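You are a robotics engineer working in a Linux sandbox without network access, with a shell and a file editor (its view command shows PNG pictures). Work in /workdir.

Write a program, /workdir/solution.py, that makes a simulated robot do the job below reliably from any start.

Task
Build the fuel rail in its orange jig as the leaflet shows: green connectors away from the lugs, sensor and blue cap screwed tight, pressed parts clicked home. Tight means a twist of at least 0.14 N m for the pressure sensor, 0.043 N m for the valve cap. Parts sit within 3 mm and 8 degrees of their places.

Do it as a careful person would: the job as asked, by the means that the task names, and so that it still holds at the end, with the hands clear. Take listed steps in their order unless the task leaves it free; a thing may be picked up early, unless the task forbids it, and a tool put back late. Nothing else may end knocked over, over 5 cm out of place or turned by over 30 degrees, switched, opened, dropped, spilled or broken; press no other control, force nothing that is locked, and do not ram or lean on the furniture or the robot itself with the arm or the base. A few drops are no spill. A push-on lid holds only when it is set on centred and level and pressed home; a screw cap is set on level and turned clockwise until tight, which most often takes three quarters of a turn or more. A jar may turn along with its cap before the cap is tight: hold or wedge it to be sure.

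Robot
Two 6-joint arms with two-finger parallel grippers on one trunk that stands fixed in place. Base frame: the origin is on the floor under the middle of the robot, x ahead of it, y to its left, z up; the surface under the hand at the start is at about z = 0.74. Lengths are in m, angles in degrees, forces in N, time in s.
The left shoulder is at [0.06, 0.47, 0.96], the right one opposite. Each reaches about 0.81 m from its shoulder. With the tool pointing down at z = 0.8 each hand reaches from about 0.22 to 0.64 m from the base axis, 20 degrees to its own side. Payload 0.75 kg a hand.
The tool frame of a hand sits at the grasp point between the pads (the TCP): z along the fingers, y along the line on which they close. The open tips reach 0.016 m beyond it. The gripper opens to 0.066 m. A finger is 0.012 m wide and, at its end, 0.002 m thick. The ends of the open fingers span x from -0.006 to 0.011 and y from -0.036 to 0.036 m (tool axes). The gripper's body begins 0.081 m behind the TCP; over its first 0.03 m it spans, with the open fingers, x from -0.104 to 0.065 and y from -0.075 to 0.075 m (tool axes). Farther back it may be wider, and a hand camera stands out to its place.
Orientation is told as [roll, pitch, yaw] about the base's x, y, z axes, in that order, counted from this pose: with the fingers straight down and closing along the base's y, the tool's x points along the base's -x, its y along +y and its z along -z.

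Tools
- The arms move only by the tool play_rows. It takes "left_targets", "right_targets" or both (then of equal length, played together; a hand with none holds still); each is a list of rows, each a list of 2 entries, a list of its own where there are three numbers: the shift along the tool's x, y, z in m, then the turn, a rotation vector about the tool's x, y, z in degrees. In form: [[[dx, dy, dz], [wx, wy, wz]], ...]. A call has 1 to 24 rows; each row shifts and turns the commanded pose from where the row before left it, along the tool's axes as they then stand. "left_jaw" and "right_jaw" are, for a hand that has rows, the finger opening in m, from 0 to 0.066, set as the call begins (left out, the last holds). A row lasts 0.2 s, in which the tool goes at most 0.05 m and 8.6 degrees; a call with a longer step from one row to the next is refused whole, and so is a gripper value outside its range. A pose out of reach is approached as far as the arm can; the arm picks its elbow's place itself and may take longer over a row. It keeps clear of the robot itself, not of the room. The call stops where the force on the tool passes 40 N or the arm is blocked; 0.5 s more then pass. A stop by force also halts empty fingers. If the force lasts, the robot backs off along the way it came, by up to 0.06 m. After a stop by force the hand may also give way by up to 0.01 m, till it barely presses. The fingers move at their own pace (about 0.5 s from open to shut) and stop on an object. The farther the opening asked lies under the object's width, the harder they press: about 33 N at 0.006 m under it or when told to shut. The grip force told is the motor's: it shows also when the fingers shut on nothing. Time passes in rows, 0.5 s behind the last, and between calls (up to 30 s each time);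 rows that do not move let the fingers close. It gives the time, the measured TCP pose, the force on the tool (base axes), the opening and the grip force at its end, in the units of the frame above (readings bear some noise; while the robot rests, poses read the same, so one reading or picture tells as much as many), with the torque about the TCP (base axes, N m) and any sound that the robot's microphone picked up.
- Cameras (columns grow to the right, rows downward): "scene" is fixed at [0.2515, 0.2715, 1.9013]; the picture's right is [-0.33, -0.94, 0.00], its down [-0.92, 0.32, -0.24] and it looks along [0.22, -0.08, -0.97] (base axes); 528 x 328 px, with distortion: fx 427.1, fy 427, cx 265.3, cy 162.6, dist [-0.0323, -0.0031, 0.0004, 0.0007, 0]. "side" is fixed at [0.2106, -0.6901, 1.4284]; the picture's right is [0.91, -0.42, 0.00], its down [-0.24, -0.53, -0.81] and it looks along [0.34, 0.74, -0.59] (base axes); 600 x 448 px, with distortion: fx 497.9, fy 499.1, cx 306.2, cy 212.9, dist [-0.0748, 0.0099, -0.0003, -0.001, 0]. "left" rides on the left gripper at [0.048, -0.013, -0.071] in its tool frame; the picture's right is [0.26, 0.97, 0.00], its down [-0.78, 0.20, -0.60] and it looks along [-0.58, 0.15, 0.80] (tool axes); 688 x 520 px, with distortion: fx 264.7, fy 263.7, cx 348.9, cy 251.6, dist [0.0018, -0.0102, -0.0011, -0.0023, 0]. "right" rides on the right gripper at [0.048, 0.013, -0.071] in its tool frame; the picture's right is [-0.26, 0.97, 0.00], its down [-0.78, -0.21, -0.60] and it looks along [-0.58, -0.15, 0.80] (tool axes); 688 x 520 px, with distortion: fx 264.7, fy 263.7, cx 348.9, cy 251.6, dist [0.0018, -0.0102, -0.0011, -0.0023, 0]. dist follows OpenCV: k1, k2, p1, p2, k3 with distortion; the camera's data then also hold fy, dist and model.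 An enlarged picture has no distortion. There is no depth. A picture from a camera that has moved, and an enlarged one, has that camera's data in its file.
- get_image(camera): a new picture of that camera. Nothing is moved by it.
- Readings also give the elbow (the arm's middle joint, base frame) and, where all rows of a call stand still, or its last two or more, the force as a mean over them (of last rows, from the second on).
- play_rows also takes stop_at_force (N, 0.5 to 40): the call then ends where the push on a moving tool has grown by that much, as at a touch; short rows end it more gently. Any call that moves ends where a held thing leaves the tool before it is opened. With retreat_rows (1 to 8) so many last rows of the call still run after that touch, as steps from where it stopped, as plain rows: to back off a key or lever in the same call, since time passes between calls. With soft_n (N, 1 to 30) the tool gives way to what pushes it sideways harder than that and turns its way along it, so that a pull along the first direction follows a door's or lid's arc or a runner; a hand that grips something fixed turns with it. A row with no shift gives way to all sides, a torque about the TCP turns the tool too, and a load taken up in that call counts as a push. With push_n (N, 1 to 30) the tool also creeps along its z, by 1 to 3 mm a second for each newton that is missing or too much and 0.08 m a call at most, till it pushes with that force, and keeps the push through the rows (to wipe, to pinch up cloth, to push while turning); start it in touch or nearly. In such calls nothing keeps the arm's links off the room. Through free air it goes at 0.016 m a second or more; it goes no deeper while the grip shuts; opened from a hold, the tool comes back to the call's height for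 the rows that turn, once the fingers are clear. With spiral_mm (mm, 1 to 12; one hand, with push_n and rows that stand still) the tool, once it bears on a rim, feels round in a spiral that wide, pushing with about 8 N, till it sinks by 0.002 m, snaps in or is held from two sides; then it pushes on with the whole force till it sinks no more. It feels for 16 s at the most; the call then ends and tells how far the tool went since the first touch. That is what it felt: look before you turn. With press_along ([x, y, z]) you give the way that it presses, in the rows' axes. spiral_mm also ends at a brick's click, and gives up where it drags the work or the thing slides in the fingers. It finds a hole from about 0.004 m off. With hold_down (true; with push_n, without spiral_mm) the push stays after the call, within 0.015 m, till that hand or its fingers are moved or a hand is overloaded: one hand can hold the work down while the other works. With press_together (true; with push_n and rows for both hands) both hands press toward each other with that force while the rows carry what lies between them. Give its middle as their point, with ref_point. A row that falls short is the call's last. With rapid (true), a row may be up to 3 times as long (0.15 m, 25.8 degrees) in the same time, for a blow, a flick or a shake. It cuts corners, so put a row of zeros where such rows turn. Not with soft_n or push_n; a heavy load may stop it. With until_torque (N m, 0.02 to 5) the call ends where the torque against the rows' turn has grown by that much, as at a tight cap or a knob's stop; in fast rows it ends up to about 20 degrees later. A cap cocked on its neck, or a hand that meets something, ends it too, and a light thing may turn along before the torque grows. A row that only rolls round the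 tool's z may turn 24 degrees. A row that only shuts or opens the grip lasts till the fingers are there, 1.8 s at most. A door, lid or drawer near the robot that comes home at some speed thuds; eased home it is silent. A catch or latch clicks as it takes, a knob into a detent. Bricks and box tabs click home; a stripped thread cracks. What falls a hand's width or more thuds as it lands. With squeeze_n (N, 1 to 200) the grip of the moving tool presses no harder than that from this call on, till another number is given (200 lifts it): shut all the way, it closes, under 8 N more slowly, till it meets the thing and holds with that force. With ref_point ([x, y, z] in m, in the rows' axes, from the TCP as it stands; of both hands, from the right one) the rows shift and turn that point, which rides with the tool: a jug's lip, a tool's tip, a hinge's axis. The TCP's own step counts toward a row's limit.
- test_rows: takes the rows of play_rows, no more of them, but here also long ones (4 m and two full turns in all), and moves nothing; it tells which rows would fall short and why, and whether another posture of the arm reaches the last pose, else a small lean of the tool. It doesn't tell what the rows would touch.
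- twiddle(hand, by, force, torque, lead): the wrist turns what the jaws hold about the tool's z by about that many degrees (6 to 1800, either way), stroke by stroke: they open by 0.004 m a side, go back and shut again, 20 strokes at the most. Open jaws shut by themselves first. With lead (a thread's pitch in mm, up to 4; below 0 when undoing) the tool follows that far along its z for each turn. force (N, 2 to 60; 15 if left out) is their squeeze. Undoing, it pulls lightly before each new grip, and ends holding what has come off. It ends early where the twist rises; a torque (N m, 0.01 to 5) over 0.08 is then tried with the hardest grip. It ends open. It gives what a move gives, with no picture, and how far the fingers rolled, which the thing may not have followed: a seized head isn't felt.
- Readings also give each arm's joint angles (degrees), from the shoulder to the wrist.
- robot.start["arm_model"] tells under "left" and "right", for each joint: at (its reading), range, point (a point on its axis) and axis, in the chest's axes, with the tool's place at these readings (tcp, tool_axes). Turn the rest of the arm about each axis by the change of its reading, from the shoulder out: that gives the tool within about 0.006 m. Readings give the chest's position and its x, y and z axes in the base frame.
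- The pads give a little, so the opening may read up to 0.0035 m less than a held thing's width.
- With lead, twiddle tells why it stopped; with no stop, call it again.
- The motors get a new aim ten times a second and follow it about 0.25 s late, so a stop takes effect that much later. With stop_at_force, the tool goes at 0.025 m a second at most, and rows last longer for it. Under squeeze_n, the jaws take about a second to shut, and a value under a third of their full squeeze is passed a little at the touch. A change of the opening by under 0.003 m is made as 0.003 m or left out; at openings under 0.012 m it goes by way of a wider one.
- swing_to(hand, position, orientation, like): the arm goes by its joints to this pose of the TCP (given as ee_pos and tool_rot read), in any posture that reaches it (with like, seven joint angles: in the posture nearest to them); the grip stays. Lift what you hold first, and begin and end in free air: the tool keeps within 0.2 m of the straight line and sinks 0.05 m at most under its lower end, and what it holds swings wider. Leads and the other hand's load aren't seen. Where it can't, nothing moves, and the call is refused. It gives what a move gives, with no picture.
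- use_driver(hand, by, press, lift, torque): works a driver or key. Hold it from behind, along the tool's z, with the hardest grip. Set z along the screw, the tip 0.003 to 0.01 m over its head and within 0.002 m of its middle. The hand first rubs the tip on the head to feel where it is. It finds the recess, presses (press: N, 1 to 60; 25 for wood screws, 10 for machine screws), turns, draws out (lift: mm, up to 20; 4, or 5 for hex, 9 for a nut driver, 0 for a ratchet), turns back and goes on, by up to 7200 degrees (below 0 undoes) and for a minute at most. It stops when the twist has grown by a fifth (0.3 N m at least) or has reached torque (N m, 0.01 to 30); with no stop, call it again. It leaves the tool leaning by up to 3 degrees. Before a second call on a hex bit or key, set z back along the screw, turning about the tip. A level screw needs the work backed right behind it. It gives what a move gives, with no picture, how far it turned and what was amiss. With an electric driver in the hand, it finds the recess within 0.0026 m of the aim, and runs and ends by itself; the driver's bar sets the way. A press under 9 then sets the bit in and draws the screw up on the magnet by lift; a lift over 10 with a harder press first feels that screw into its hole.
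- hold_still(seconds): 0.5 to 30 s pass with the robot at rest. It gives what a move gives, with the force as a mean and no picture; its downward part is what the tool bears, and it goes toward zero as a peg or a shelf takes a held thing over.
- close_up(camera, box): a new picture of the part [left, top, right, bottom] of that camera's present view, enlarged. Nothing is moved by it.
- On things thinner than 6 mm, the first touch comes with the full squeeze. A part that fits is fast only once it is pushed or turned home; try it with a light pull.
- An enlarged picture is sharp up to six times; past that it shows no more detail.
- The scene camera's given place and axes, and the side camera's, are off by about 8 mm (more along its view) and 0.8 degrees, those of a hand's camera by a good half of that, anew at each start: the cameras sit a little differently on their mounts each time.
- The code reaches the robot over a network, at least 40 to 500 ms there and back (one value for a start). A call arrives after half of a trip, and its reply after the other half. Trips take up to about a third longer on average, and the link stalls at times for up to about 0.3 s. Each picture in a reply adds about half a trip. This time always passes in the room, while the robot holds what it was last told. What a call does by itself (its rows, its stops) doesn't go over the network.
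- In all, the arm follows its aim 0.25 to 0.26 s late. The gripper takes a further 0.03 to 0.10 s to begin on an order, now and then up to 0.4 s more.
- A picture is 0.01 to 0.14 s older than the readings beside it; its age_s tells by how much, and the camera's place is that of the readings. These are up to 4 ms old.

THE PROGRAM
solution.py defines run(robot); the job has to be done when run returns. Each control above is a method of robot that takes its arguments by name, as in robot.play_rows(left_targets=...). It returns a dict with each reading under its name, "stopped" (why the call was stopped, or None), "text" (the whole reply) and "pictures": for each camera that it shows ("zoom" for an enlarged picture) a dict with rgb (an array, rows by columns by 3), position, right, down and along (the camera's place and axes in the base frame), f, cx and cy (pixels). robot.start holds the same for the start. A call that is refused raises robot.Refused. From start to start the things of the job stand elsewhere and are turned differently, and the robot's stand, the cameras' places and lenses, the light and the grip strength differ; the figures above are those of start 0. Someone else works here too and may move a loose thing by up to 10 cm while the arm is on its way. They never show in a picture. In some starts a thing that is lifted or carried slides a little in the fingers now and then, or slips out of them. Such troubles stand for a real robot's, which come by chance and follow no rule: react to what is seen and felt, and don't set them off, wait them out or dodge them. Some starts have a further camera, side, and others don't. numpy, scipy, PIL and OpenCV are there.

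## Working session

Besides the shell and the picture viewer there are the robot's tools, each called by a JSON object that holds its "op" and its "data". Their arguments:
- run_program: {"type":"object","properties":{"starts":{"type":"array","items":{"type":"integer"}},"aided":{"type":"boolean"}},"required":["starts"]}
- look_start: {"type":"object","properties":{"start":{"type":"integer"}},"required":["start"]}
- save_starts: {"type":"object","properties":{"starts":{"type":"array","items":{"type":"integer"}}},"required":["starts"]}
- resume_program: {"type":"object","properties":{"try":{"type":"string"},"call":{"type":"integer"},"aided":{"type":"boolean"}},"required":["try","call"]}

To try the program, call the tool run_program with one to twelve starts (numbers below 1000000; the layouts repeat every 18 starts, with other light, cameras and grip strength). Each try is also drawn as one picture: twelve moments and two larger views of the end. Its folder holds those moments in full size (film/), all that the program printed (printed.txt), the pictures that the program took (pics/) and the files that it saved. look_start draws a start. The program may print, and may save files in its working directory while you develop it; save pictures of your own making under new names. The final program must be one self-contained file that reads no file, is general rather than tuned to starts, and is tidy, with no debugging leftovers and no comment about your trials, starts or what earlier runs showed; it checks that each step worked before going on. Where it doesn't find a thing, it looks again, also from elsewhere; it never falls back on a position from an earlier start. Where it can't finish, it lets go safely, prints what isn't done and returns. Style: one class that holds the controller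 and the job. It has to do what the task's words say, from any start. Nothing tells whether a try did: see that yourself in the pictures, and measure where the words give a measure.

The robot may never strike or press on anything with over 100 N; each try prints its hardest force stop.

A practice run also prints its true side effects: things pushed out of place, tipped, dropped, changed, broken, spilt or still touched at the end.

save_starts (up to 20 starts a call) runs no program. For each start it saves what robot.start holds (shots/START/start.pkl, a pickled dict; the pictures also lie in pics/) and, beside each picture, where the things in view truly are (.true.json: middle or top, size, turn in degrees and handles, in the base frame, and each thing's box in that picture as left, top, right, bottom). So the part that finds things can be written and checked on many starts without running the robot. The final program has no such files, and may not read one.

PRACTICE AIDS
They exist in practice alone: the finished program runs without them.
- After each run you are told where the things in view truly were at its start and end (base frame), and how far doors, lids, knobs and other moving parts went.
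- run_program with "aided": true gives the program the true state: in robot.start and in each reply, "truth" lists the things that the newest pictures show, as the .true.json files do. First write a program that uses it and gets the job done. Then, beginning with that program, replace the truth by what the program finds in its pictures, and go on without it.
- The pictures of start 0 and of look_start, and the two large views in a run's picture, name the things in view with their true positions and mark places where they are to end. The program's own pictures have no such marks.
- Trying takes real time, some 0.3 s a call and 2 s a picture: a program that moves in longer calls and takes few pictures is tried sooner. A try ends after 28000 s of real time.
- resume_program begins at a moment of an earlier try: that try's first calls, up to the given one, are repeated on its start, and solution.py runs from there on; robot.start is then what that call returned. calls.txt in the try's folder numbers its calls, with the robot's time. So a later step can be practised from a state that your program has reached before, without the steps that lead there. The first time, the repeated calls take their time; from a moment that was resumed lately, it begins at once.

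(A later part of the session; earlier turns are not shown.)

```bash
cd /workdir; cat src/h_fit.py
```

```text
    # ------------------------------------------------------------ fitting

    def seat_poses(self, arm, step):
        """The tool poses at which the held part is in its seat, and the effort of each."""
        part = arm.held
        poses = step.seat @ (SPINS[:1] if part.kind in KEYED else SPINS) @ inverse(part.in_hand)
        grasps, lean = grasps_of(part.kind), np.pi - slant(part.in_hand)
        drawback = grasps.drawbacks[part.grasp] + self.askew(part.kind, lean)
        costs = self.over_a_stroke(part.kind, self.delivery_effort(arm, shift(z=1.2 * step.short) @ poses))
        return poses, costs + (drawback if grasps.ends[part.grasp] == TOP else np.inf)

    @staticmethod
    def host_doubt(step):
        """How far the thing that takes a part may be from its drawn place."""
        shape, host = step.host
        to_middle = adjoint(shift(*-shape.middle) @ inverse(host) @ step.seat)
        return to_middle @ scatter((0.8, 0.8, 0.3), 2.0 if shape is DRAWINGS['injector'] else 0.3) @ to_middle.T

    def around(self, step):
        """All that may hide some of a step's host."""
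        return [(shape, pose) for shape, pose in self.fixed + self.blockers()
                if not (shape is step.host[0] and np.allclose(pose, step.host[1], atol=3))]

    def take_aim(self, arm, step):
        """Holds the part just over its seat and looks at both; gives the seat's pose as this arm has to reckon it."""
        part, (poses, costs) = arm.held, self.seat_poses(arm, step)
        seat = poses[np.argmin(costs + 0.1 * abs(self.joints(arm, poses)[0] - arm.q).max(1))] @ part.in_hand
        shape, host = step.host
        on_host, above = inverse(host) @ seat, shift(z=max(step.depth, step.short) + 9)
        if not self.travel(arm, above @ seat @ inverse(part.in_hand)):
            return None
        for _ in range(3):
            pose = self.pose(arm) @ part.in_hand
            view = self.picture(arm, np.vstack([self.framing(part, pose, 8), self.framing(part, seat, 14)]),
                                1.0 if part.kind == 'rail' else 2.5)
            if not self.examine_held(arm, view):
                return None
            pose = view.pose @ inverse(arm.camera) @ part.in_hand
            if part.kind != 'rail':
                fit = self.follow(view, shape, host, self.host_doubt(step), self.around(step) + [(part.drawing, pose)])
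                seat = frame(seat[:3, :3], (fit.pose @ on_host)[:3, 3]) if fit.merit > LIKELY else seat
            miss = difference(above @ seat, pose)
            if np.linalg.norm(miss[:2]) < 3 and np.linalg.norm(miss[3:]) < 3 * DEG:
                break
            self.move(arm, above @ seat @ inverse(part.in_hand), 8)
        return seat

    def miss(self, arm, goal, point):
        """How far a point of the tool frame is from where it would be with the tool at the goal."""
        return carried(self.pose(arm), point) - carried(goal, point)

    def bear(self, arm, goal, point, force):
        """Pushes down at a point of the tool frame with about this force, along the line that leads to the goal."""
        q, lower = self.joints(arm, shift(z=self.miss(arm, goal, point)[2] - np.array([0, 3])) @ goal)[0]
        way = np.sign(lower - arm.q) * (abs(lower - arm.q) > 0.05 * DEG)
        self.send(arm, [q - self.lag(arm, q, way) + self.yielding(arm, q, (0, 0, -force), point)] * 3)

    def hover(self, arm, goal, point, tolerance):
        """Comes down to a pose; as the joints' friction scatters the arm, this is repeated till a point is over its aim."""
        for attempt in range(8):
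            self.drive(arm, self.straight(arm, shift(z=7) @ goal, goal, 2.4), True)
            if np.linalg.norm(self.miss(arm, goal, point) * (1, 1, 0.2)) < tolerance * (1 + attempt / 6):
                break
            self.move(arm, shift(z=7) @ goal)

    def push(self, arm, goal, point, depth, most):
        """Feeds down the last stretch to the goal with a rising force, till it clicks; gives the height that is left."""
        force, self.clicked = 3.0, False
        if self.miss(arm, goal, point)[2] > depth + 2:
            self.hover(arm, shift(z=depth + 2) @ goal, point, 1.1)
        height = self.miss(arm, goal, point)[2]
        while force <= (most if height < depth - RIM else min(most, 11)) and height > (-4 if most > 9 else -1.5):
            self.bear(arm, goal, point, force)
            before, height = height, self.miss(arm, goal, point)[2]
            force += 0 if before - height > 1 else 2 if force < 9 else 3
            if self.clicked or self.slipped(arm):
                break
        self.anchor(arm)
        return height

    def lower(self, arm, seat):
        """Brings the held part as far down its seat's axis as the fingers have room."""
        poses = shift(z=np.arange(0, 35, 0.5)) @ seat @ inverse(arm.held.in_hand)
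        goal = poses[np.argmax(self.headroom(poses, fingers(arm.opening + 1.2), 1) > 0.8)]
        self.hover(arm, goal, arm.held.in_hand[:3, 3], 0.5)

    def spin_path(self, arm, pose, start, end):
        """The joint path that turns the held part, at this pose, about its axis from one angle to another."""
        angles = np.linspace(start, end, int(abs(end - start) / (7.6 * DEG)) + 2)[1:]
        return list(self.joints(arm, pose @ turn('z', angles) @ inverse(arm.held.in_hand))[0])

    def stroke(self, arm, pose, start, end, push=0.0):
        """Turns the hand clockwise about the part's axis; gives the torque, in N m, that the wrist reads at the end."""
        self.send(arm, self.aims(arm, self.spin_path(arm, pose, start, end), push)[0])
        return -arm.told[:3, 2] @ self.reading[arm.name + '_torque']

    def spin_range(self, arm, seat):
        """The angles between which the arm can turn the held part with ease, half a turn apart at most."""
        angles = np.arange(-12, 13) * 15 * DEG
        costs = self.delivery_effort(arm, seat @ turn('z', angles) @ inverse(arm.held.in_hand))
        _, low, high = min((costs[i:j + 1].max() - 0.3 * (j - i) + 0.02 * i, i, j)
                           for i in range(13) for j in range(max(12, i + 3), i + 13))
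        return angles[high], angles[low]

    def screw(self, arm, step, seat, height):
        """Screws the held part down stroke by stroke till the fingers slip on it; tells whether it is tight."""
        part, opening = arm.held, grasps_of(arm.held.kind).openings[arm.held.grasp]
        (high, low), pitch = self.spin_range(arm, seat), PITCHES[part.kind] / (2 * np.pi)
        pose, slips = shift(z=height) @ seat, 0
        self.stroke(arm, pose, 0, low, push=3)
        self.anchor(arm)
        self.grip(arm, opening)
        self.drive(arm, self.spin_path(arm, pose, low, low + 30 * DEG))
        idle = self.stroke(arm, pose, low + 30 * DEG, low)
        for _ in range(int((height / pitch + 3 * np.pi) / (high - low)) + 2):
            height = max(height - pitch * (high - low), 0.5)
            pose, arm.jaw = shift(z=height) @ seat, opening
            self.anchor(arm)
            self.drive(arm, [arm.q] * 3 + self.spin_path(arm, pose, low, high))
            self.grip(arm, 0.0)
            twist = self.stroke(arm, pose, high, low) - idle
            slips = slips + 1 if twist > SLIP_TWIST and not self.slipped(arm) else 0
            if slips == 2:
                return part.kind == 'valve cap' or self.tighten(arm, seat, min(high, low + 90 * DEG), low, idle)
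        return False

    def tighten(self, arm, seat, start, end, idle):
        """Takes the sensor by its hexagon and turns it in small steps till the twist is well over what is asked."""
        in_hand = arm.held.in_hand
        pose = shift(z=HEXAGON_HEIGHT - carried(inverse(in_hand), (PAD_X, 0, BITES[0][0]))[2]) @ seat
        self.anchor(arm)
        self.grip(arm, HEXAGON_OPENING)
        self.drive(arm, self.spin_path(arm, seat, end, start))
        self.move(arm, pose @ turn('z', start) @ inverse(in_hand), 4, True)
        self.grip(arm, 0.0)
        angles = np.arange(start, end, -4 * DEG)
        tight = any(self.stroke(arm, pose, a, b) - idle > SENSOR_TWIST for a, b in zip(angles, angles[1:]))
        self.grip(arm, HEXAGON_OPENING)
        return tight

    def inspect(self, arm, step):
        """Looks at the part that was left in a seat; gives its offset from the seat, measured against its host."""
        part, (shape, host) = step.part, step.host
        view = self.picture(arm, self.framing(part, part.pose, 14), 1.5 if part.kind == 'rail' else 3)
        base = self.follow(view, shape, host, self.host_doubt(step), self.around(step))
        error = base.pose @ inverse(host) if base.merit > LIKELY else np.eye(4)
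        lean, spin = 8.0 if step.short else 1.0, 1.0 if part.kind in KEYED else 15.0
        to_middle = adjoint(shift(z=5 - part.drawing.middle[2]))
        doubt = to_middle @ scatter((0.6, 0.6, 1.5), (lean, lean, spin)) @ to_middle.T
        fit = self.follow(view, part.drawing, error @ part.pose, doubt, self.fixed + self.blockers(part))
        if fit.merit < LIKELY:
            return None
        part.pose = inverse(error) @ fit.pose
        offset = difference(step.seat, part.pose)
        return np.r_[offset[:3], slant(part.pose), offset[5] * (part.kind in KEYED)]

    def check(self, arm, step, home):
        """Decides from a look at it whether a step is done, or its part is to be pressed again, or has gone astray."""
        part, offset = step.part, self.inspect(arm, step)
        if offset is None and home:
            step.done = True
        elif offset is None:
            step.part = None
            self.look_for(part)
        elif np.linalg.norm(offset[:3]) < 2.2 and abs(offset[3:]).max() < (1.5 if part.kind == 'rail' else 6) * DEG:
            step.done = home or part.kind in LAID
        elif part.kind == 'rail' or np.linalg.norm(offset[:2]) > 4 or offset[3] > 35 * DEG:
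            step.part = None
        if step.done and part.kind in KEYED:
            part.pose = step.seat

    def fit(self, arm, step, seat):
        """Lays, presses or screws the held part into its seat, and checks it; one that won't go in is kept in hand."""
        part, home, height = arm.held, False, 2.0
        if step.short:
            self.lower(arm, seat)
        else:
            height = self.push(arm, seat @ inverse(part.in_hand), part.in_hand[:3, 3], step.depth,
                               PUSHES.get(part.kind, 30))
            home = self.clicked
        if self.slipped(arm):
            return
        if not home and height > step.depth - RIM:
            self.move(arm, shift(z=10) @ self.pose(arm), 5)
            return
        if part.kind in PITCHES:
            home = self.screw(arm, step, seat, height)
            self.anchor(arm)
        step.part, part.pose = part, shift(*step.seat[:3, 3] - seat[:3, 3] + (0, 0, 0 if home else max(height, 0))) @ seat
        self.let_go(arm, 50 if part.kind in ('rail', 'sensor') else 35)
        if step.short:
            self.call('hold_still', seconds=3)
        self.check(arm, step, home)

    def press(self, step):
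        """Presses a part that stands loose in its seat home with the tip of one finger."""
        part, count = step.part, 1500
        top, astray = [carried(pose, (0, 0, part.drawing.corners[:, 2].max())) for pose in (step.seat, part.pose)]
        lean, heading, yaw = self.rng.uniform((0, -np.pi, -np.pi), (35 * DEG, np.pi, np.pi), (count, 3)).T
        poses = turn('z', heading) @ turn('x', lean) @ turn('z', yaw) @ frame(FINGERS_DOWN, 0)
        points = np.c_[PAD_X + np.clip(-40 * poses[:, 2, 0], -4, 4), self.rng.choice((-1, 1), count) * (OPEN / 2 + 1),
                       np.full(count, TIP)]
        poses[:, :3, 3] = top - (poses[:, :3, :3] @ points[:, :, None])[:, :, 0]
        costs = np.array([self.effort(arm, poses, (OPEN, OPEN), part) + 8 * abs(poses[:, 2, 1]) +
                          0.3 * abs(self.joints(arm, poses)[0] - arm.q).max(1) for arm in self.arms])
        index, k = np.unravel_index(costs.argmin(), costs.shape)
        arm, touch = self.arms[index], shift(*astray - top) @ poses[k]
        arm.jaw = OPEN
        if costs.min() < np.inf and self.travel(arm, shift(z=15) @ touch):
            self.move(arm, shift(z=1) @ touch, 3, True)
            self.bear(arm, touch, points[k], 4)
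            self.push(arm, poses[k], points[k], step.depth + 10, 36)
            self.move(arm, self.pose(arm) @ shift(z=-35), 12)
            self.check(arm, step, self.clicked)

    # ------------------------------------------------------------ the job

    def loose(self, kind=None):
        return [part for part in self.parts if kind in (None, part.kind) and
                not any(step.part is part for step in self.steps)]

    def last_step(self, part):
        """The number of the last step that may need this part."""
        return max(k for k, step in enumerate(self.steps) if step.kind == part.kind)

    def room_at(self, part):
        """The least effort of gripping a part where it lies."""
        grasps = grasps_of(part.kind)
        return min((self.effort(arm, part.pose @ inverse(grasps.poses), grasps.spans, part) + grasps.drawbacks).min()
                   for arm in self.arms)

    def set_down(self, arm):
        """Empties a hand onto the table."""
        for _ in range(3):
            if self.still_holds(arm):
                self.put_down(arm, self.fitting_efforts(arm.held, self.steps[self.last_step(arm.held)].seat))

    def set_aside(self, part):
        """Moves a part to a free place on the table."""
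        for _ in range(3):
            arm = part.pose is not None and self.pick(part, self.fitting_efforts(part, self.steps[self.last_step(part)].seat))
            if arm:
                return self.set_down(arm)

    def make_way(self, step):
        """Moves the parts that lie in the way of a step, or that would be hard to get at after it."""
        for part in self.loose():
            if part.pose is None or part.kind == step.kind or np.linalg.norm((part.pose - step.seat)[:2, 3]) > 330:
                continue
            points = carried(part.pose, part.drawing.skin)
            cover, effort = self.heights(points, 5, part), self.room_at(part)
            with self.as_built([step]):
                hindered = (self.heights(points, 5, part) > cover).any() or self.room_at(part) > effort + SETTING
            if hindered:
                self.set_aside(part)

    def free(self, part):
        """Moves the nearest neighbour away from a part that the fingers have no room at."""
        points = carried(part.pose, part.drawing.skin)
        gaps = [(distance_from([carried(other.pose, hull) for hull in other.drawing.hulls], points).min(), other)
                for other in self.loose() if other is not part and other.pose is not None and other.kind != 'rail']
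        for gap, other in sorted(gaps, key=lambda pair: pair[0]):
            if gap < 40 and self.room_at(other) < np.inf:
                self.set_aside(other)
                return

    def fetch(self, step):
        """Gets a part for a step into a hand that can fit it; gives that arm."""
        searches = 0
        for _ in range(14):
            arm = next((arm for arm in self.arms if self.still_holds(arm)), None)
            known = [part for part in self.loose(step.kind) if part.pose is not None]
            fitting = self.fitting_efforts(self.loose(step.kind)[0], shift(z=step.short) @ step.seat)
            if arm:
                own = self.seat_poses(arm, step)[1].min()
                if own < fitting.min() + SETTING + 1:
                    return arm
                meeting = self.plan_meeting(arm, fitting) if grasps_of(step.kind).ends[arm.held.grasp] == FOOT else None
                if meeting and meeting.cost < np.inf and meeting.fitting < fitting.min() + SETTING + 2:
                    self.hand_over(arm, meeting)
                elif not self.put_down(arm, fitting) and own < np.inf:
                    return arm
            elif known:
                efforts = [self.picking_efforts(part, part.pose, fitting).min() for part in known]
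                if min(efforts) < np.inf:
                    self.pick(known[np.argmin(efforts)], fitting)
                else:
                    self.free(known[0])
            elif searches < 3:
                searches += 1
                self.survey()
        return None

    def plan_release(self, step):
        """How far over its seat a part has to be let go, where the fingers have no room to take it all the way."""
        part = self.loose(step.kind)[0]
        return min((self.fitting_efforts(part, shift(z=short) @ step.seat).min() + short + 2 * (short > 0), short)
                   for short in (np.arange(0, 26, 2) if step.kind == 'bush' else [0]))[1]

    def refit(self, step):
        """Grips a part again that stands in its seat but isn't home, and fits it from there."""
        part, seat = step.part, step.part.pose.copy()
        arm = self.take(part, self.fitting_efforts(part, step.seat))
        step.part = part if part.pose is not None and np.allclose(part.pose[:2, 3], seat[:2, 3], atol=3) else None
        if arm:
            seat = self.pose(arm) @ part.in_hand
            self.fit(arm, step, shift(*seat[:2, 3], step.seat[2, 3]) @ turn('z', np.arctan2(seat[1, 0], seat[0, 0])))

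    def perform(self, step):
        """Carries out one step, in several attempts if need be; tells whether it is done."""
        self.make_way(step)
        step.short = self.plan_release(step)
        for _ in range(7):
            if step.part and step.kind in (*PITCHES, 'ring'):
                self.refit(step)
            elif step.part:
                self.press(step)
            else:
                arm = self.fetch(step)
                if arm is None:
                    break
                seat = self.take_aim(arm, step)
                if seat is not None:
                    self.fit(arm, step, seat)
            if step.done:
                break
        return step.done

    def run(self):
        try:
            if self.get_ready():
                for _ in range(2):
                    if any(part.pose is None for part in self.parts):
                        self.survey()
                all(self.perform(step) for step in self.steps)
        except self.robot.Refused as refusal:
            print('The robot refused a move:', refusal)
        with suppress(self.robot.Refused):
            for arm in self.arms:
                self.set_down(arm)
            for arm in self.arms:
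                self.park(arm)
        missing = [step.kind for step in self.steps if not step.done]
        print('Not done: ' + ', '.join(missing) + '.' if missing else 'The fuel rail is built.')


def run(robot):
    FuelRailJob(robot).run()
```

```bash
cd /workdir; cat src/b_shapes.py
```

```text
# ---------------------------------------------------------------- drawings

METAL, PALE, BLACK, ORANGE, RED, AMBER, YELLOW, BRASS, GREEN, BLUE = range(10)
BACKDROP = -1


def solid(corners, paint, step=3.0, foot=False):
    """A convex piece. Each crease sample holds: point, tangent, and for both faces normal, way in and paint."""
    corners = np.array(corners, float)
    hull = ConvexHull(corners)
    normals, middles = hull.equations[:, :3], corners[hull.simplices].mean(1)
    creases = []
    for a, neighbours in enumerate(hull.neighbors):
        for k, b in enumerate(neighbours):
            start, end = corners[np.delete(hull.simplices[a], k)]
            on_floor = max(start[2], end[2]) < corners[:, 2].min() + 1e-6
            if b < a or normals[a] @ normals[b] > 0.999 or (on_floor and not foot):
                continue
            count, tangent = round(np.linalg.norm(end - start) / step), unit(end - start)
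            ways = [unit(way - tangent * (way @ tangent)) for way in middles[[a, b]] - start]
            creases += [np.r_[start + (i + 0.5) / count * (end - start), tangent, normals[a], normals[b],
                              ways[0], ways[1], paint, paint] for i in range(count)]
    planes = np.unique(hull.equations.round(6), axis=0)
    return Record(creases=creases, bands=[], cones=[], planes=[planes], hulls=[corners])


def turned(profile, x=0.0, y=0.0, step=2.0, opaque=True):
    """A round piece from its profile of (radius, height[, paint from here on]), drawn up the outside."""
    knots = np.array([knot[:2] for knot in profile], float)
    paints = []
    for knot in profile:
        paints.append(knot[2] if len(knot) > 2 else paints[-1])
    ways = unit(np.diff(knots, axis=0))
    creases, bands, cones, hulls = [], [], [], []
    for k in range(1, len(knots) - 1):
        (radius, z), before, after = knots[k], ways[k - 1], ways[k]
        count = max(10, int(2 * np.pi * radius / step))
        for angle in (np.arange(count) + 0.37 * k) * 2 * np.pi / count:
            c, s = np.cos(angle), np.sin(angle)
            flat = np.array([(before[1], -before[0]), (after[1], -after[0]), -before, after])
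            creases.append(np.r_[x + radius * c, y + radius * s, z, -s, c, 0,
                                 (flat[:, [0, 0, 1]] * [c, s, 1]).ravel(), paints[k - 1], paints[k]])
    around = np.arange(12) * np.pi / 6
    for low, high, way, paint in zip(knots, knots[1:], ways, paints):
        count = int(np.linalg.norm(high - low) / step * 1.5 + 0.3) if way[1] > 0.3 else 0
        bands += [np.r_[x, y, low + (i + 0.5) / count * (high - low), way, paint] for i in range(count)]
        cones.append(np.r_[x, y, low, high - low])
        if way[1] > 0.3:
            rims = [np.c_[x + r * np.cos(around), y + r * np.sin(around), np.full(12, z)]
                    for r, z in np.linspace(low, high, 2 + int(abs(high - low)[0] / 1.5))]
            hulls += [np.vstack(pair) for pair in zip(rims, rims[1:])]
    return Record(creases=creases, bands=bands, cones=cones * opaque, planes=[], hulls=hulls * opaque)


def bulk(corners):
    """A piece that is only in the way; its edges aren't looked for."""
    return Record(creases=[], bands=[], cones=[], planes=[], hulls=[np.array(corners, float)])


def block(x0, x1, y0, y1, z0, z1, chamfer=0.0):
    corners = []
    for x, dx in ((x0, chamfer), (x1, -chamfer)):
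        for y, dy in ((y0, chamfer), (y1, -chamfer)):
            corners += [(u, v, z) for u, v in ((x + dx, y), (x, y + dy)) for z in (z0, z1 - chamfer)]
            corners.append((x + dx, y + dy, z1))
    return np.unique(corners, axis=0)


def plate(x, y, half_x, half_y, radius, z0, z1):
    return [(x + sx * (half_x - radius + radius * np.cos(a)), y + sy * (half_y - radius + radius * np.sin(a)), z)
            for sx in (1, -1) for sy in (1, -1) for a in np.arange(4) * np.pi / 6 for z in (z0, z1)]


def hexagon(x, y, flats, z0, z1, phase=0.0):
    return [(x + flats / 3 ** 0.5 * np.cos(a), y + flats / 3 ** 0.5 * np.sin(a), z)
            for a in np.arange(6) * np.pi / 3 + phase for z in (z0, z1)]


def drawing(*pieces):
    """Pieces joined to one drawing."""
    def stack(name, width):
        return np.array([row for piece in pieces for row in getattr(piece, name)]).reshape(-1, width)

    planes = [group for piece in pieces for group in piece.planes]
    hulls = [hull for piece in pieces for hull in piece.hulls]
    corners = np.vstack(hulls)
    middle = (corners.min(0) + corners.max(0)) / 2
    return Record(creases=stack('creases', 20), bands=stack('bands', 7), cones=stack('cones', 6),
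                  planes=np.vstack(planes + [np.zeros((0, 4))]), firsts=np.cumsum([0] + list(map(len, planes)))[:-1],
                  hulls=hulls, corners=corners, skin=np.vstack([corners, stack('creases', 20)[::4, :3]]), middle=middle,
                  radius=np.linalg.norm(corners - middle, axis=1).max())


def distance_from(hulls, points):
    """About how far points lie outside a set of convex hulls."""
    return np.min([(points @ planes[:, :3].T + planes[:, 3]).max(-1)
                   for planes in (np.unique(ConvexHull(hull).equations.round(4), axis=0) for hull in hulls)], axis=0)


def hidden(shape, points, eye):
    """Which points the drawing hides from the eye."""
    sight, covered = eye - points, np.zeros(len(points), bool)
    if len(shape.planes):
        slope = sight @ shape.planes[:, :3].T
        entering = slope < -1e-9
        crossing = -(points @ shape.planes[:, :3].T + shape.planes[:, 3]) / np.where(abs(slope) < 1e-9, 1e-9, slope)
        enter = np.maximum.reduceat(np.where(entering, crossing, 0), shape.firsts, 1)
        leave = np.minimum.reduceat(np.where(entering, 1, crossing), shape.firsts, 1)
        covered |= (np.maximum(enter, 0) < np.minimum(leave, 1)).any(1)
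    if len(shape.cones):
        x, y, r, z, dr, dz = shape.cones.T
        climb = np.where(abs(sight[:, 2:]) < 1e-4, 1e-4, sight[:, 2:])
        t0, dt = (z - points[:, 2:]) / climb, dz / climb
        ax, ay = points[:, :1] + t0 * sight[:, :1] - x, points[:, 1:2] + t0 * sight[:, 1:2] - y
        bx, by = dt * sight[:, :1], dt * sight[:, 1:2]
        a, b = bx * bx + by * by - dr * dr + 1e-12, ax * bx + ay * by - r * dr
        square = b * b - a * (ax * ax + ay * ay - r * r)
        for sign in (1, -1):
            s = (sign * np.sqrt(np.maximum(square, 0)) - b) / a
            covered |= ((square > 0) & (s >= 0) & (s <= 1) & (t0 + s * dt > 0) & (t0 + s * dt < 1)).any(1)
    return covered


def outline(shape, eye):
    """The edges facing the eye, as rows of point, tangent, way across, outward way, paint before and after."""
    c = shape.creases
    sight = unit(eye - c[:, :3])
    first, second = (c[:, 6:9] * sight).sum(1) > 0.02, (c[:, 9:12] * sight).sum(1) > 0.02
    across = c[:, 15:18] * second[:, None] - c[:, 12:15] * first[:, None]
    across[second & ~first] *= -1
    rows = [np.c_[c[:, :6], across, unit(c[:, 6:9] + c[:, 9:12]), np.where(first, c[:, 18], c[:, 19]),
                  np.where(first & second, c[:, 19], BACKDROP)][first | second]]
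    x, y, r, z, dr, dz, paint = shape.bands.T
    grazing = (r - dr / dz * (z - eye[2])) / np.maximum(np.hypot(eye[0] - x, eye[1] - y), 1e-6)
    for sign in (1, -1):
        angle = np.arctan2(eye[1] - y, eye[0] - x) + sign * np.arccos(np.clip(grazing, -1, 1))
        cos, sin = np.cos(angle), np.sin(angle)
        normal = np.c_[dz * cos, dz * sin, -dr]
        rows.append(np.c_[x + r * cos, y + r * sin, z, dr * cos, dr * sin, dz, normal, normal,
                          paint, np.full(len(x), BACKDROP)][abs(grazing) < 0.97])
    return np.vstack(rows)


# ---------------------------------------------------------------- the things of the job

RAIL_SEAT = shift(z=26.0)
HOLDER_X, HOLDER_Y, HOLDER_TOP = 290.0, 65.0, 20.0
HOLDER_HOLES = [(side * HOLDER_X, HOLDER_Y + (k - 1.5) * 58, radius)
                for side, radii in ((-1, [7.1] * 4), (1, [6.6, 6.2, 5.5, 5.5])) for k, radius in enumerate(radii)]
CUPS, LUG_HOLE = (-139.5, -46.5, 46.5, 139.5), 26.0
ORANGE_BLOCKS = [(-18, 18, -22, 22)] + [box for s in (1, -1) for box in (
    (93 * s - 14, 93 * s + 14, -12, 41), (165 * s - 18, 165 * s + 18, -22, 22))]


def fixture_drawing():
    """The jig and the two strips of holes beside it."""
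    pieces = [solid(plate(0, 9, 215, 49, 6, 0, 8), PALE, 8)]
    pieces += [solid(block(*box, 8, 26, 2.7), ORANGE, 5, foot=True) for box in ORANGE_BLOCKS]
    for s in (1, -1):
        cheek = ((12.5, 26), (22, 26), (22, 39), (15.5, 39), (12.5, 34.2))
        pieces += [solid([(165 * s + x, side * y, z) for x in (-12, 12) for y, z in cheek], ORANGE, 4)
                   for side in (1, -1)]
        stop = ((190.5, 8), (200, 8), (200, 39), (193.5, 39), (190.5, 34.2))
        pieces.append(solid([(s * x, y, z) for y in (-14, 14) for x, z in stop], ORANGE, 4, foot=True))
        pieces.append(solid(plate(s * HOLDER_X, HOLDER_Y, 26, 122, 7, 0, 6), PALE, 9))
        pieces.append(solid(plate(s * HOLDER_X, HOLDER_Y, 15, 102.6, 1.5, 6, HOLDER_TOP), PALE, 9))
        pieces += [bulk(hexagon(206.5 * s, 9 + y, 10, 8, 13)) for y in (-40, 40)]
        pieces += [bulk(hexagon(s * HOLDER_X + x, HOLDER_Y + y, 10, 6, 11)) for x in (-17, 17) for y in (-112, 112)]
    pieces += [turned([(r + 1, HOLDER_TOP, PALE), (r, HOLDER_TOP), (r - 0.1, HOLDER_TOP - 1)], x, y, opaque=False)
               for x, y, r in HOLDER_HOLES]
    return drawing(*pieces)


def rail_drawing():
    def boss(x, radius, top, mouth, bore):
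        return turned([(radius + 1, 18, METAL), (radius, 18), (radius, top - 0.6), (radius - 0.6, top),
                       (mouth, top), (bore, top - mouth + bore), (bore, 18)], x, step=2.5)

    pieces = [solid(block(-190, 190, -12, 12, 0, 18, 2.8), METAL, 5)]
    pieces += [boss(x, 10.1, 32, 8.5, 6.9) for x in CUPS] + [boss(0, 11, 28, 7.4, 6.1), boss(93, 9.4, 28, 7.2, 5.8)]
    for x in (-93, 93):
        pieces.append(solid(plate(x, 22, 12, 17, 3, 0, 10), METAL))
        pieces.append(turned([(7.2, 10, METAL), (6.2, 10), (5.2, 9), (5.2, 8)], x, LUG_HOLE, opaque=False))
    pieces.append(turned([(4, 18, METAL), (4, 41.2), (5.2, 42.4), (4, 43.6), (4, 56.5), (3, 58), (0, 58)], 179))
    pieces.append(solid(hexagon(-93, 0, 13, 18, 27, 30 * DEG), BRASS, foot=True))
    pieces.append(turned([(3.9, 27, BRASS), (3.9, 35.2), (3.1, 36), (0, 36)], -93))
    return drawing(*pieces)


def injector_drawing():
    """O-ring end at the origin, connector towards -y."""
    half = block(-8, 8, -6.05, 6.05, 0, 11.05, 1.85)
    connector = carried(shift(z=34.3) @ turn('x', 114.3 * DEG) @ shift(z=16.5), np.vstack([half, -half]))
    body = [(0, 0, METAL), (5.2, 0), (6.6, 1.8), (6.6, 3.6, BLUE), (6.6, 5.6, METAL), (6.6, 11, BLACK), (8.35, 11),
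            (8.35, 45), (7.8, 45, METAL), (7.8, 55), (4.7, 55), (4.7, 77.1), (3.5, 78.3), (0, 78.3)]
    return drawing(turned(body), solid(connector, GREEN, 2, foot=True))


def sensor_drawing():
    top = [(8.5, 20.2, BRASS), (8.5, 21.6), (10.85, 21.6), (10.85, 25.7), (9.05, 27.5), (8.3, 27.5, BLACK), (8.3, 44),
           (7.3, 45), (0, 45)]
    return drawing(turned([(0, 0, BRASS), (4.55, 0), (5.55, 1.9), (5.55, 9.8)]), turned(top),
                   solid(hexagon(0, 0, 24, 10.7, 19.3) + hexagon(0, 0, 22.2, 9.8, 20.2), BRASS, 2, foot=True))


def cap_drawing(radius, height, bore, paint):
    return drawing(turned([(bore, 3, paint), (bore, 0.4), (radius, 0.4), (radius, height - 1), (radius - 1, height),
                           (0, height)], step=1.5))


FIXTURE = fixture_drawing()
DRAWINGS = {
    'rail': rail_drawing(),
    'injector': injector_drawing(),
    'sensor': sensor_drawing(),
    'ring': drawing(turned([(5.2, 1.5, AMBER), (5.2, 0.5), (10.5, 0.5), (10.5, 9.5), (10, 10), (6.2, 10), (5.2, 9),
                            (5.2, 1.5)], step=1.5)),
    'nozzle cap': cap_drawing(7.4, 18, 5.2, YELLOW),
    'inlet cap': cap_drawing(7.45, 18, 5.0, RED),
    'valve cap': cap_drawing(7.15, 16, 4.6, BLUE),
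    'bush': drawing(turned([(0, 0, BLACK), (3.9, 0), (4.9, 1.2), (4.9, 8), (8.9, 8), (8.9, 21.4), (8.2, 22.1),
                            (0, 22.1)], step=1.5)),
    'damper': drawing(turned([(0, 0, METAL), (4.9, 0), (5.5, 1), (5.5, 14), (16, 14), (16, 27), (12, 32), (0, 32)])),
}

# What gives a part away: a paint, where on the part it is, its least area, and the (tilt, spin) degrees it rests in.
ANY_WAY = ((0, 0), (90, 0), (180, 0))
MARKS = {
    'rail': (BRASS, (-93, 0, 27), 30, ((0, 0),)),
    'injector': (GREEN, (0, -17, 26), 60, ((80, 0), (94, 0), (80, 180), (94, 180))),
    'sensor': (BRASS, (0, 0, 15), 120, ((88, 0), (100, 0), (88, 30), (100, 30), (0, 0), (180, 0))),
    'ring': (AMBER, (0, 0, 6), 90, ((0, 0), (90, 0))),
    'nozzle cap': (YELLOW, (0, 0, 9), 80, ANY_WAY),
    'inlet cap': (RED, (0, 0, 9), 80, ANY_WAY),
    'valve cap': (BLUE, (0, 0, 8), 70, ANY_WAY),
    'bush': (BLACK, (0, 0, 13), 110, ANY_WAY),
    'damper': (METAL, (0, 0, 19), 150, ANY_WAY),
}

# Sections of a finger in the tool frame: z, x from, x to, inner face beyond half the opening, thickness.
FINGER = np.array([(15.8, -1.5, 8.5, 0.1, 1.6), (-24.6, -15.7, 16.4, 3.9, 15.6), (-45, -27, 28, 5, 23),
                   (-66, -31, 31, 5, 23)])
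TIP, PAD_X = FINGER[0, 0], 3.5
HAND_BLOCKS = [(-42, 42, -75, 75, -125, -72), (-104, -30, -26, 26, -135, -81), (30, 66, -28, 28, -95, -62),
               (-36, 36, -36, 36, -235, -120)]


def finger_corners(side, opening, sections=FINGER):
    return np.array([(x, side * (opening / 2 + inner + depth), z) for z, x0, x1, inner, thickness in sections
                     for x in (x0, x1) for depth in (0, thickness)])


def fingertip_drawing(opening):
    """The front part of both fingers, with the window in their inner faces."""
    pieces = []
    for side in (1, -1):
        pieces.append(solid(finger_corners(side, opening, FINGER[:2]), BLACK, 1.0))
        apex = np.array([3.0, side * (opening / 2 + 2.1), -5.7])
        window = []
        for x in (6.8, -6.1):
            way = np.array([x, side * (opening / 2 + 3.85), -24.6]) - apex
            window += [np.r_[apex + t * way, unit(way), 0, -side, 0, 0, -side, 0, -1, 0, 0, 1, 0, 0, BLACK, BLACK]
                       for t in np.linspace(0.05, 0.95, 18)]
        pieces.append(Record(creases=window, bands=[], cones=[], planes=[], hulls=[]))
    return drawing(*pieces)


def skin(x0, x1, y0, y1, z0, z1, step):
    """Points on the faces of a box."""
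    grid = np.stack(np.meshgrid(*[np.linspace(a, b, int(np.ceil((b - a) / step)) + 1)
                                  for a, b in ((x0, x1), (y0, y1), (z0, z1))]), -1).reshape(-1, 3)
    return grid[((grid == (x0, y0, z0)) | (grid == (x1, y1, z1))).any(1)]


def finger_skin():
    """Points on the finger at +y of a shut hand."""
    layers = []
    for z in np.r_[np.arange(TIP, -10, -2.5), np.arange(-12, -67, -6)]:
        x0, x1, inner, thickness = [np.interp(-z, -FINGER[:, 0], column) for column in FINGER.T[1:]]
        layers.append(skin(x0, x1, inner, inner + thickness, z, z, 4 if z > -10 else 8))
    return np.vstack(layers)


FINGER_SKIN = finger_skin()
HAND_SKIN = np.vstack([skin(*box, 16) for box in HAND_BLOCKS])


def fingers(opening):
    return np.vstack([(FINGER_SKIN + [0, opening / 2, 0]) * [1, side, 1] for side in (1, -1)])


def hand_hulls(opening):
    return [block(*box) for box in HAND_BLOCKS] + [finger_corners(side, opening, FINGER[k:k + 2])
                                                   for side in (1, -1) for k in range(len(FINGER) - 1)]


# Where a part may be gripped: the height on its axis, its width there, the end that is held, and the drawback.
TOP, FOOT = 0, 1
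HOLDS = {
    'rail': ((26, 22, TOP, 0),),
    'injector': ((50.5, 15.6, TOP, 0), (12.5, 16.7, FOOT, 0), (61, 9.4, TOP, 3)),
    'sensor': ((35, 16.6, TOP, 0), (15, 27.7, FOOT, 0), (2, 11.1, FOOT, 0.5)),
    'ring': ((6.3, 21, TOP, 0),),
    'nozzle cap': ((10, 14.8, TOP, 0), (16, 14.8, TOP, 1), (2, 14.8, FOOT, 1)),
    'inlet cap': ((10, 14.9, TOP, 0), (16, 14.9, TOP, 1), (2, 14.9, FOOT, 1)),
    'valve cap': ((9, 14.3, TOP, 0), (14.5, 14.3, TOP, 1), (1.5, 14.3, FOOT, 1)),
    'bush': ((16.5, 17.8, TOP, 0), (20.3, 17.8, TOP, 1), (-0.3, 9.8, FOOT, 0), (5.5, 9.8, FOOT, 0)),
    'damper': ((21, 32, TOP, 0), (3, 11, FOOT, 0)),
}
# How deep in the hand the held spot lies, how much wider than the part the fingers come down, and the drawback.
BITES = ((11.3, 9, 0), (13.8, 5.5, 1))


@cache
def grasps_of(kind):
    """Every way to hold a part that keeps the fingers off the rest of it; the poses are the part's in the tool frame."""
    shape, rows = DRAWINGS[kind], []
    near = [hull for hull in shape.hulls if abs(hull[:, 0]).min() < 40 or np.ptp(hull[:, 0]) > 80]
    leans = np.arange(-50, 51, 5) if kind == 'rail' else np.arange(-170, 181, 10)
    for (height, width, end, drawback), (depth, gap, shallow) in product(HOLDS[kind], BITES):
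        points = np.vstack([fingers(width + 2), fingers(width + gap)])
        points = points[points[:, 2] > -30]
        for lean in leans * DEG:
            poses = shift(PAD_X, 0, depth) @ turn('y', lean) @ turn('x', np.pi) @ SPINS @ shift(z=-height)
            tried = poses if kind in ('rail', 'injector') else poses[:1]
            free = distance_from(near, (points - tried[:, None, :3, 3]) @ tried[:, :3, :3]).min(1) > 0.2
            rows += [(pose, (width, width + gap), width, width + gap, end, lean, drawback + shallow)
                     for pose in poses[np.broadcast_to(free, len(poses))]]
    names = ('poses', 'spans', 'widths', 'openings', 'ends', 'leans', 'drawbacks')
    return Record(**dict(zip(names, map(np.array, zip(*rows)))))
```

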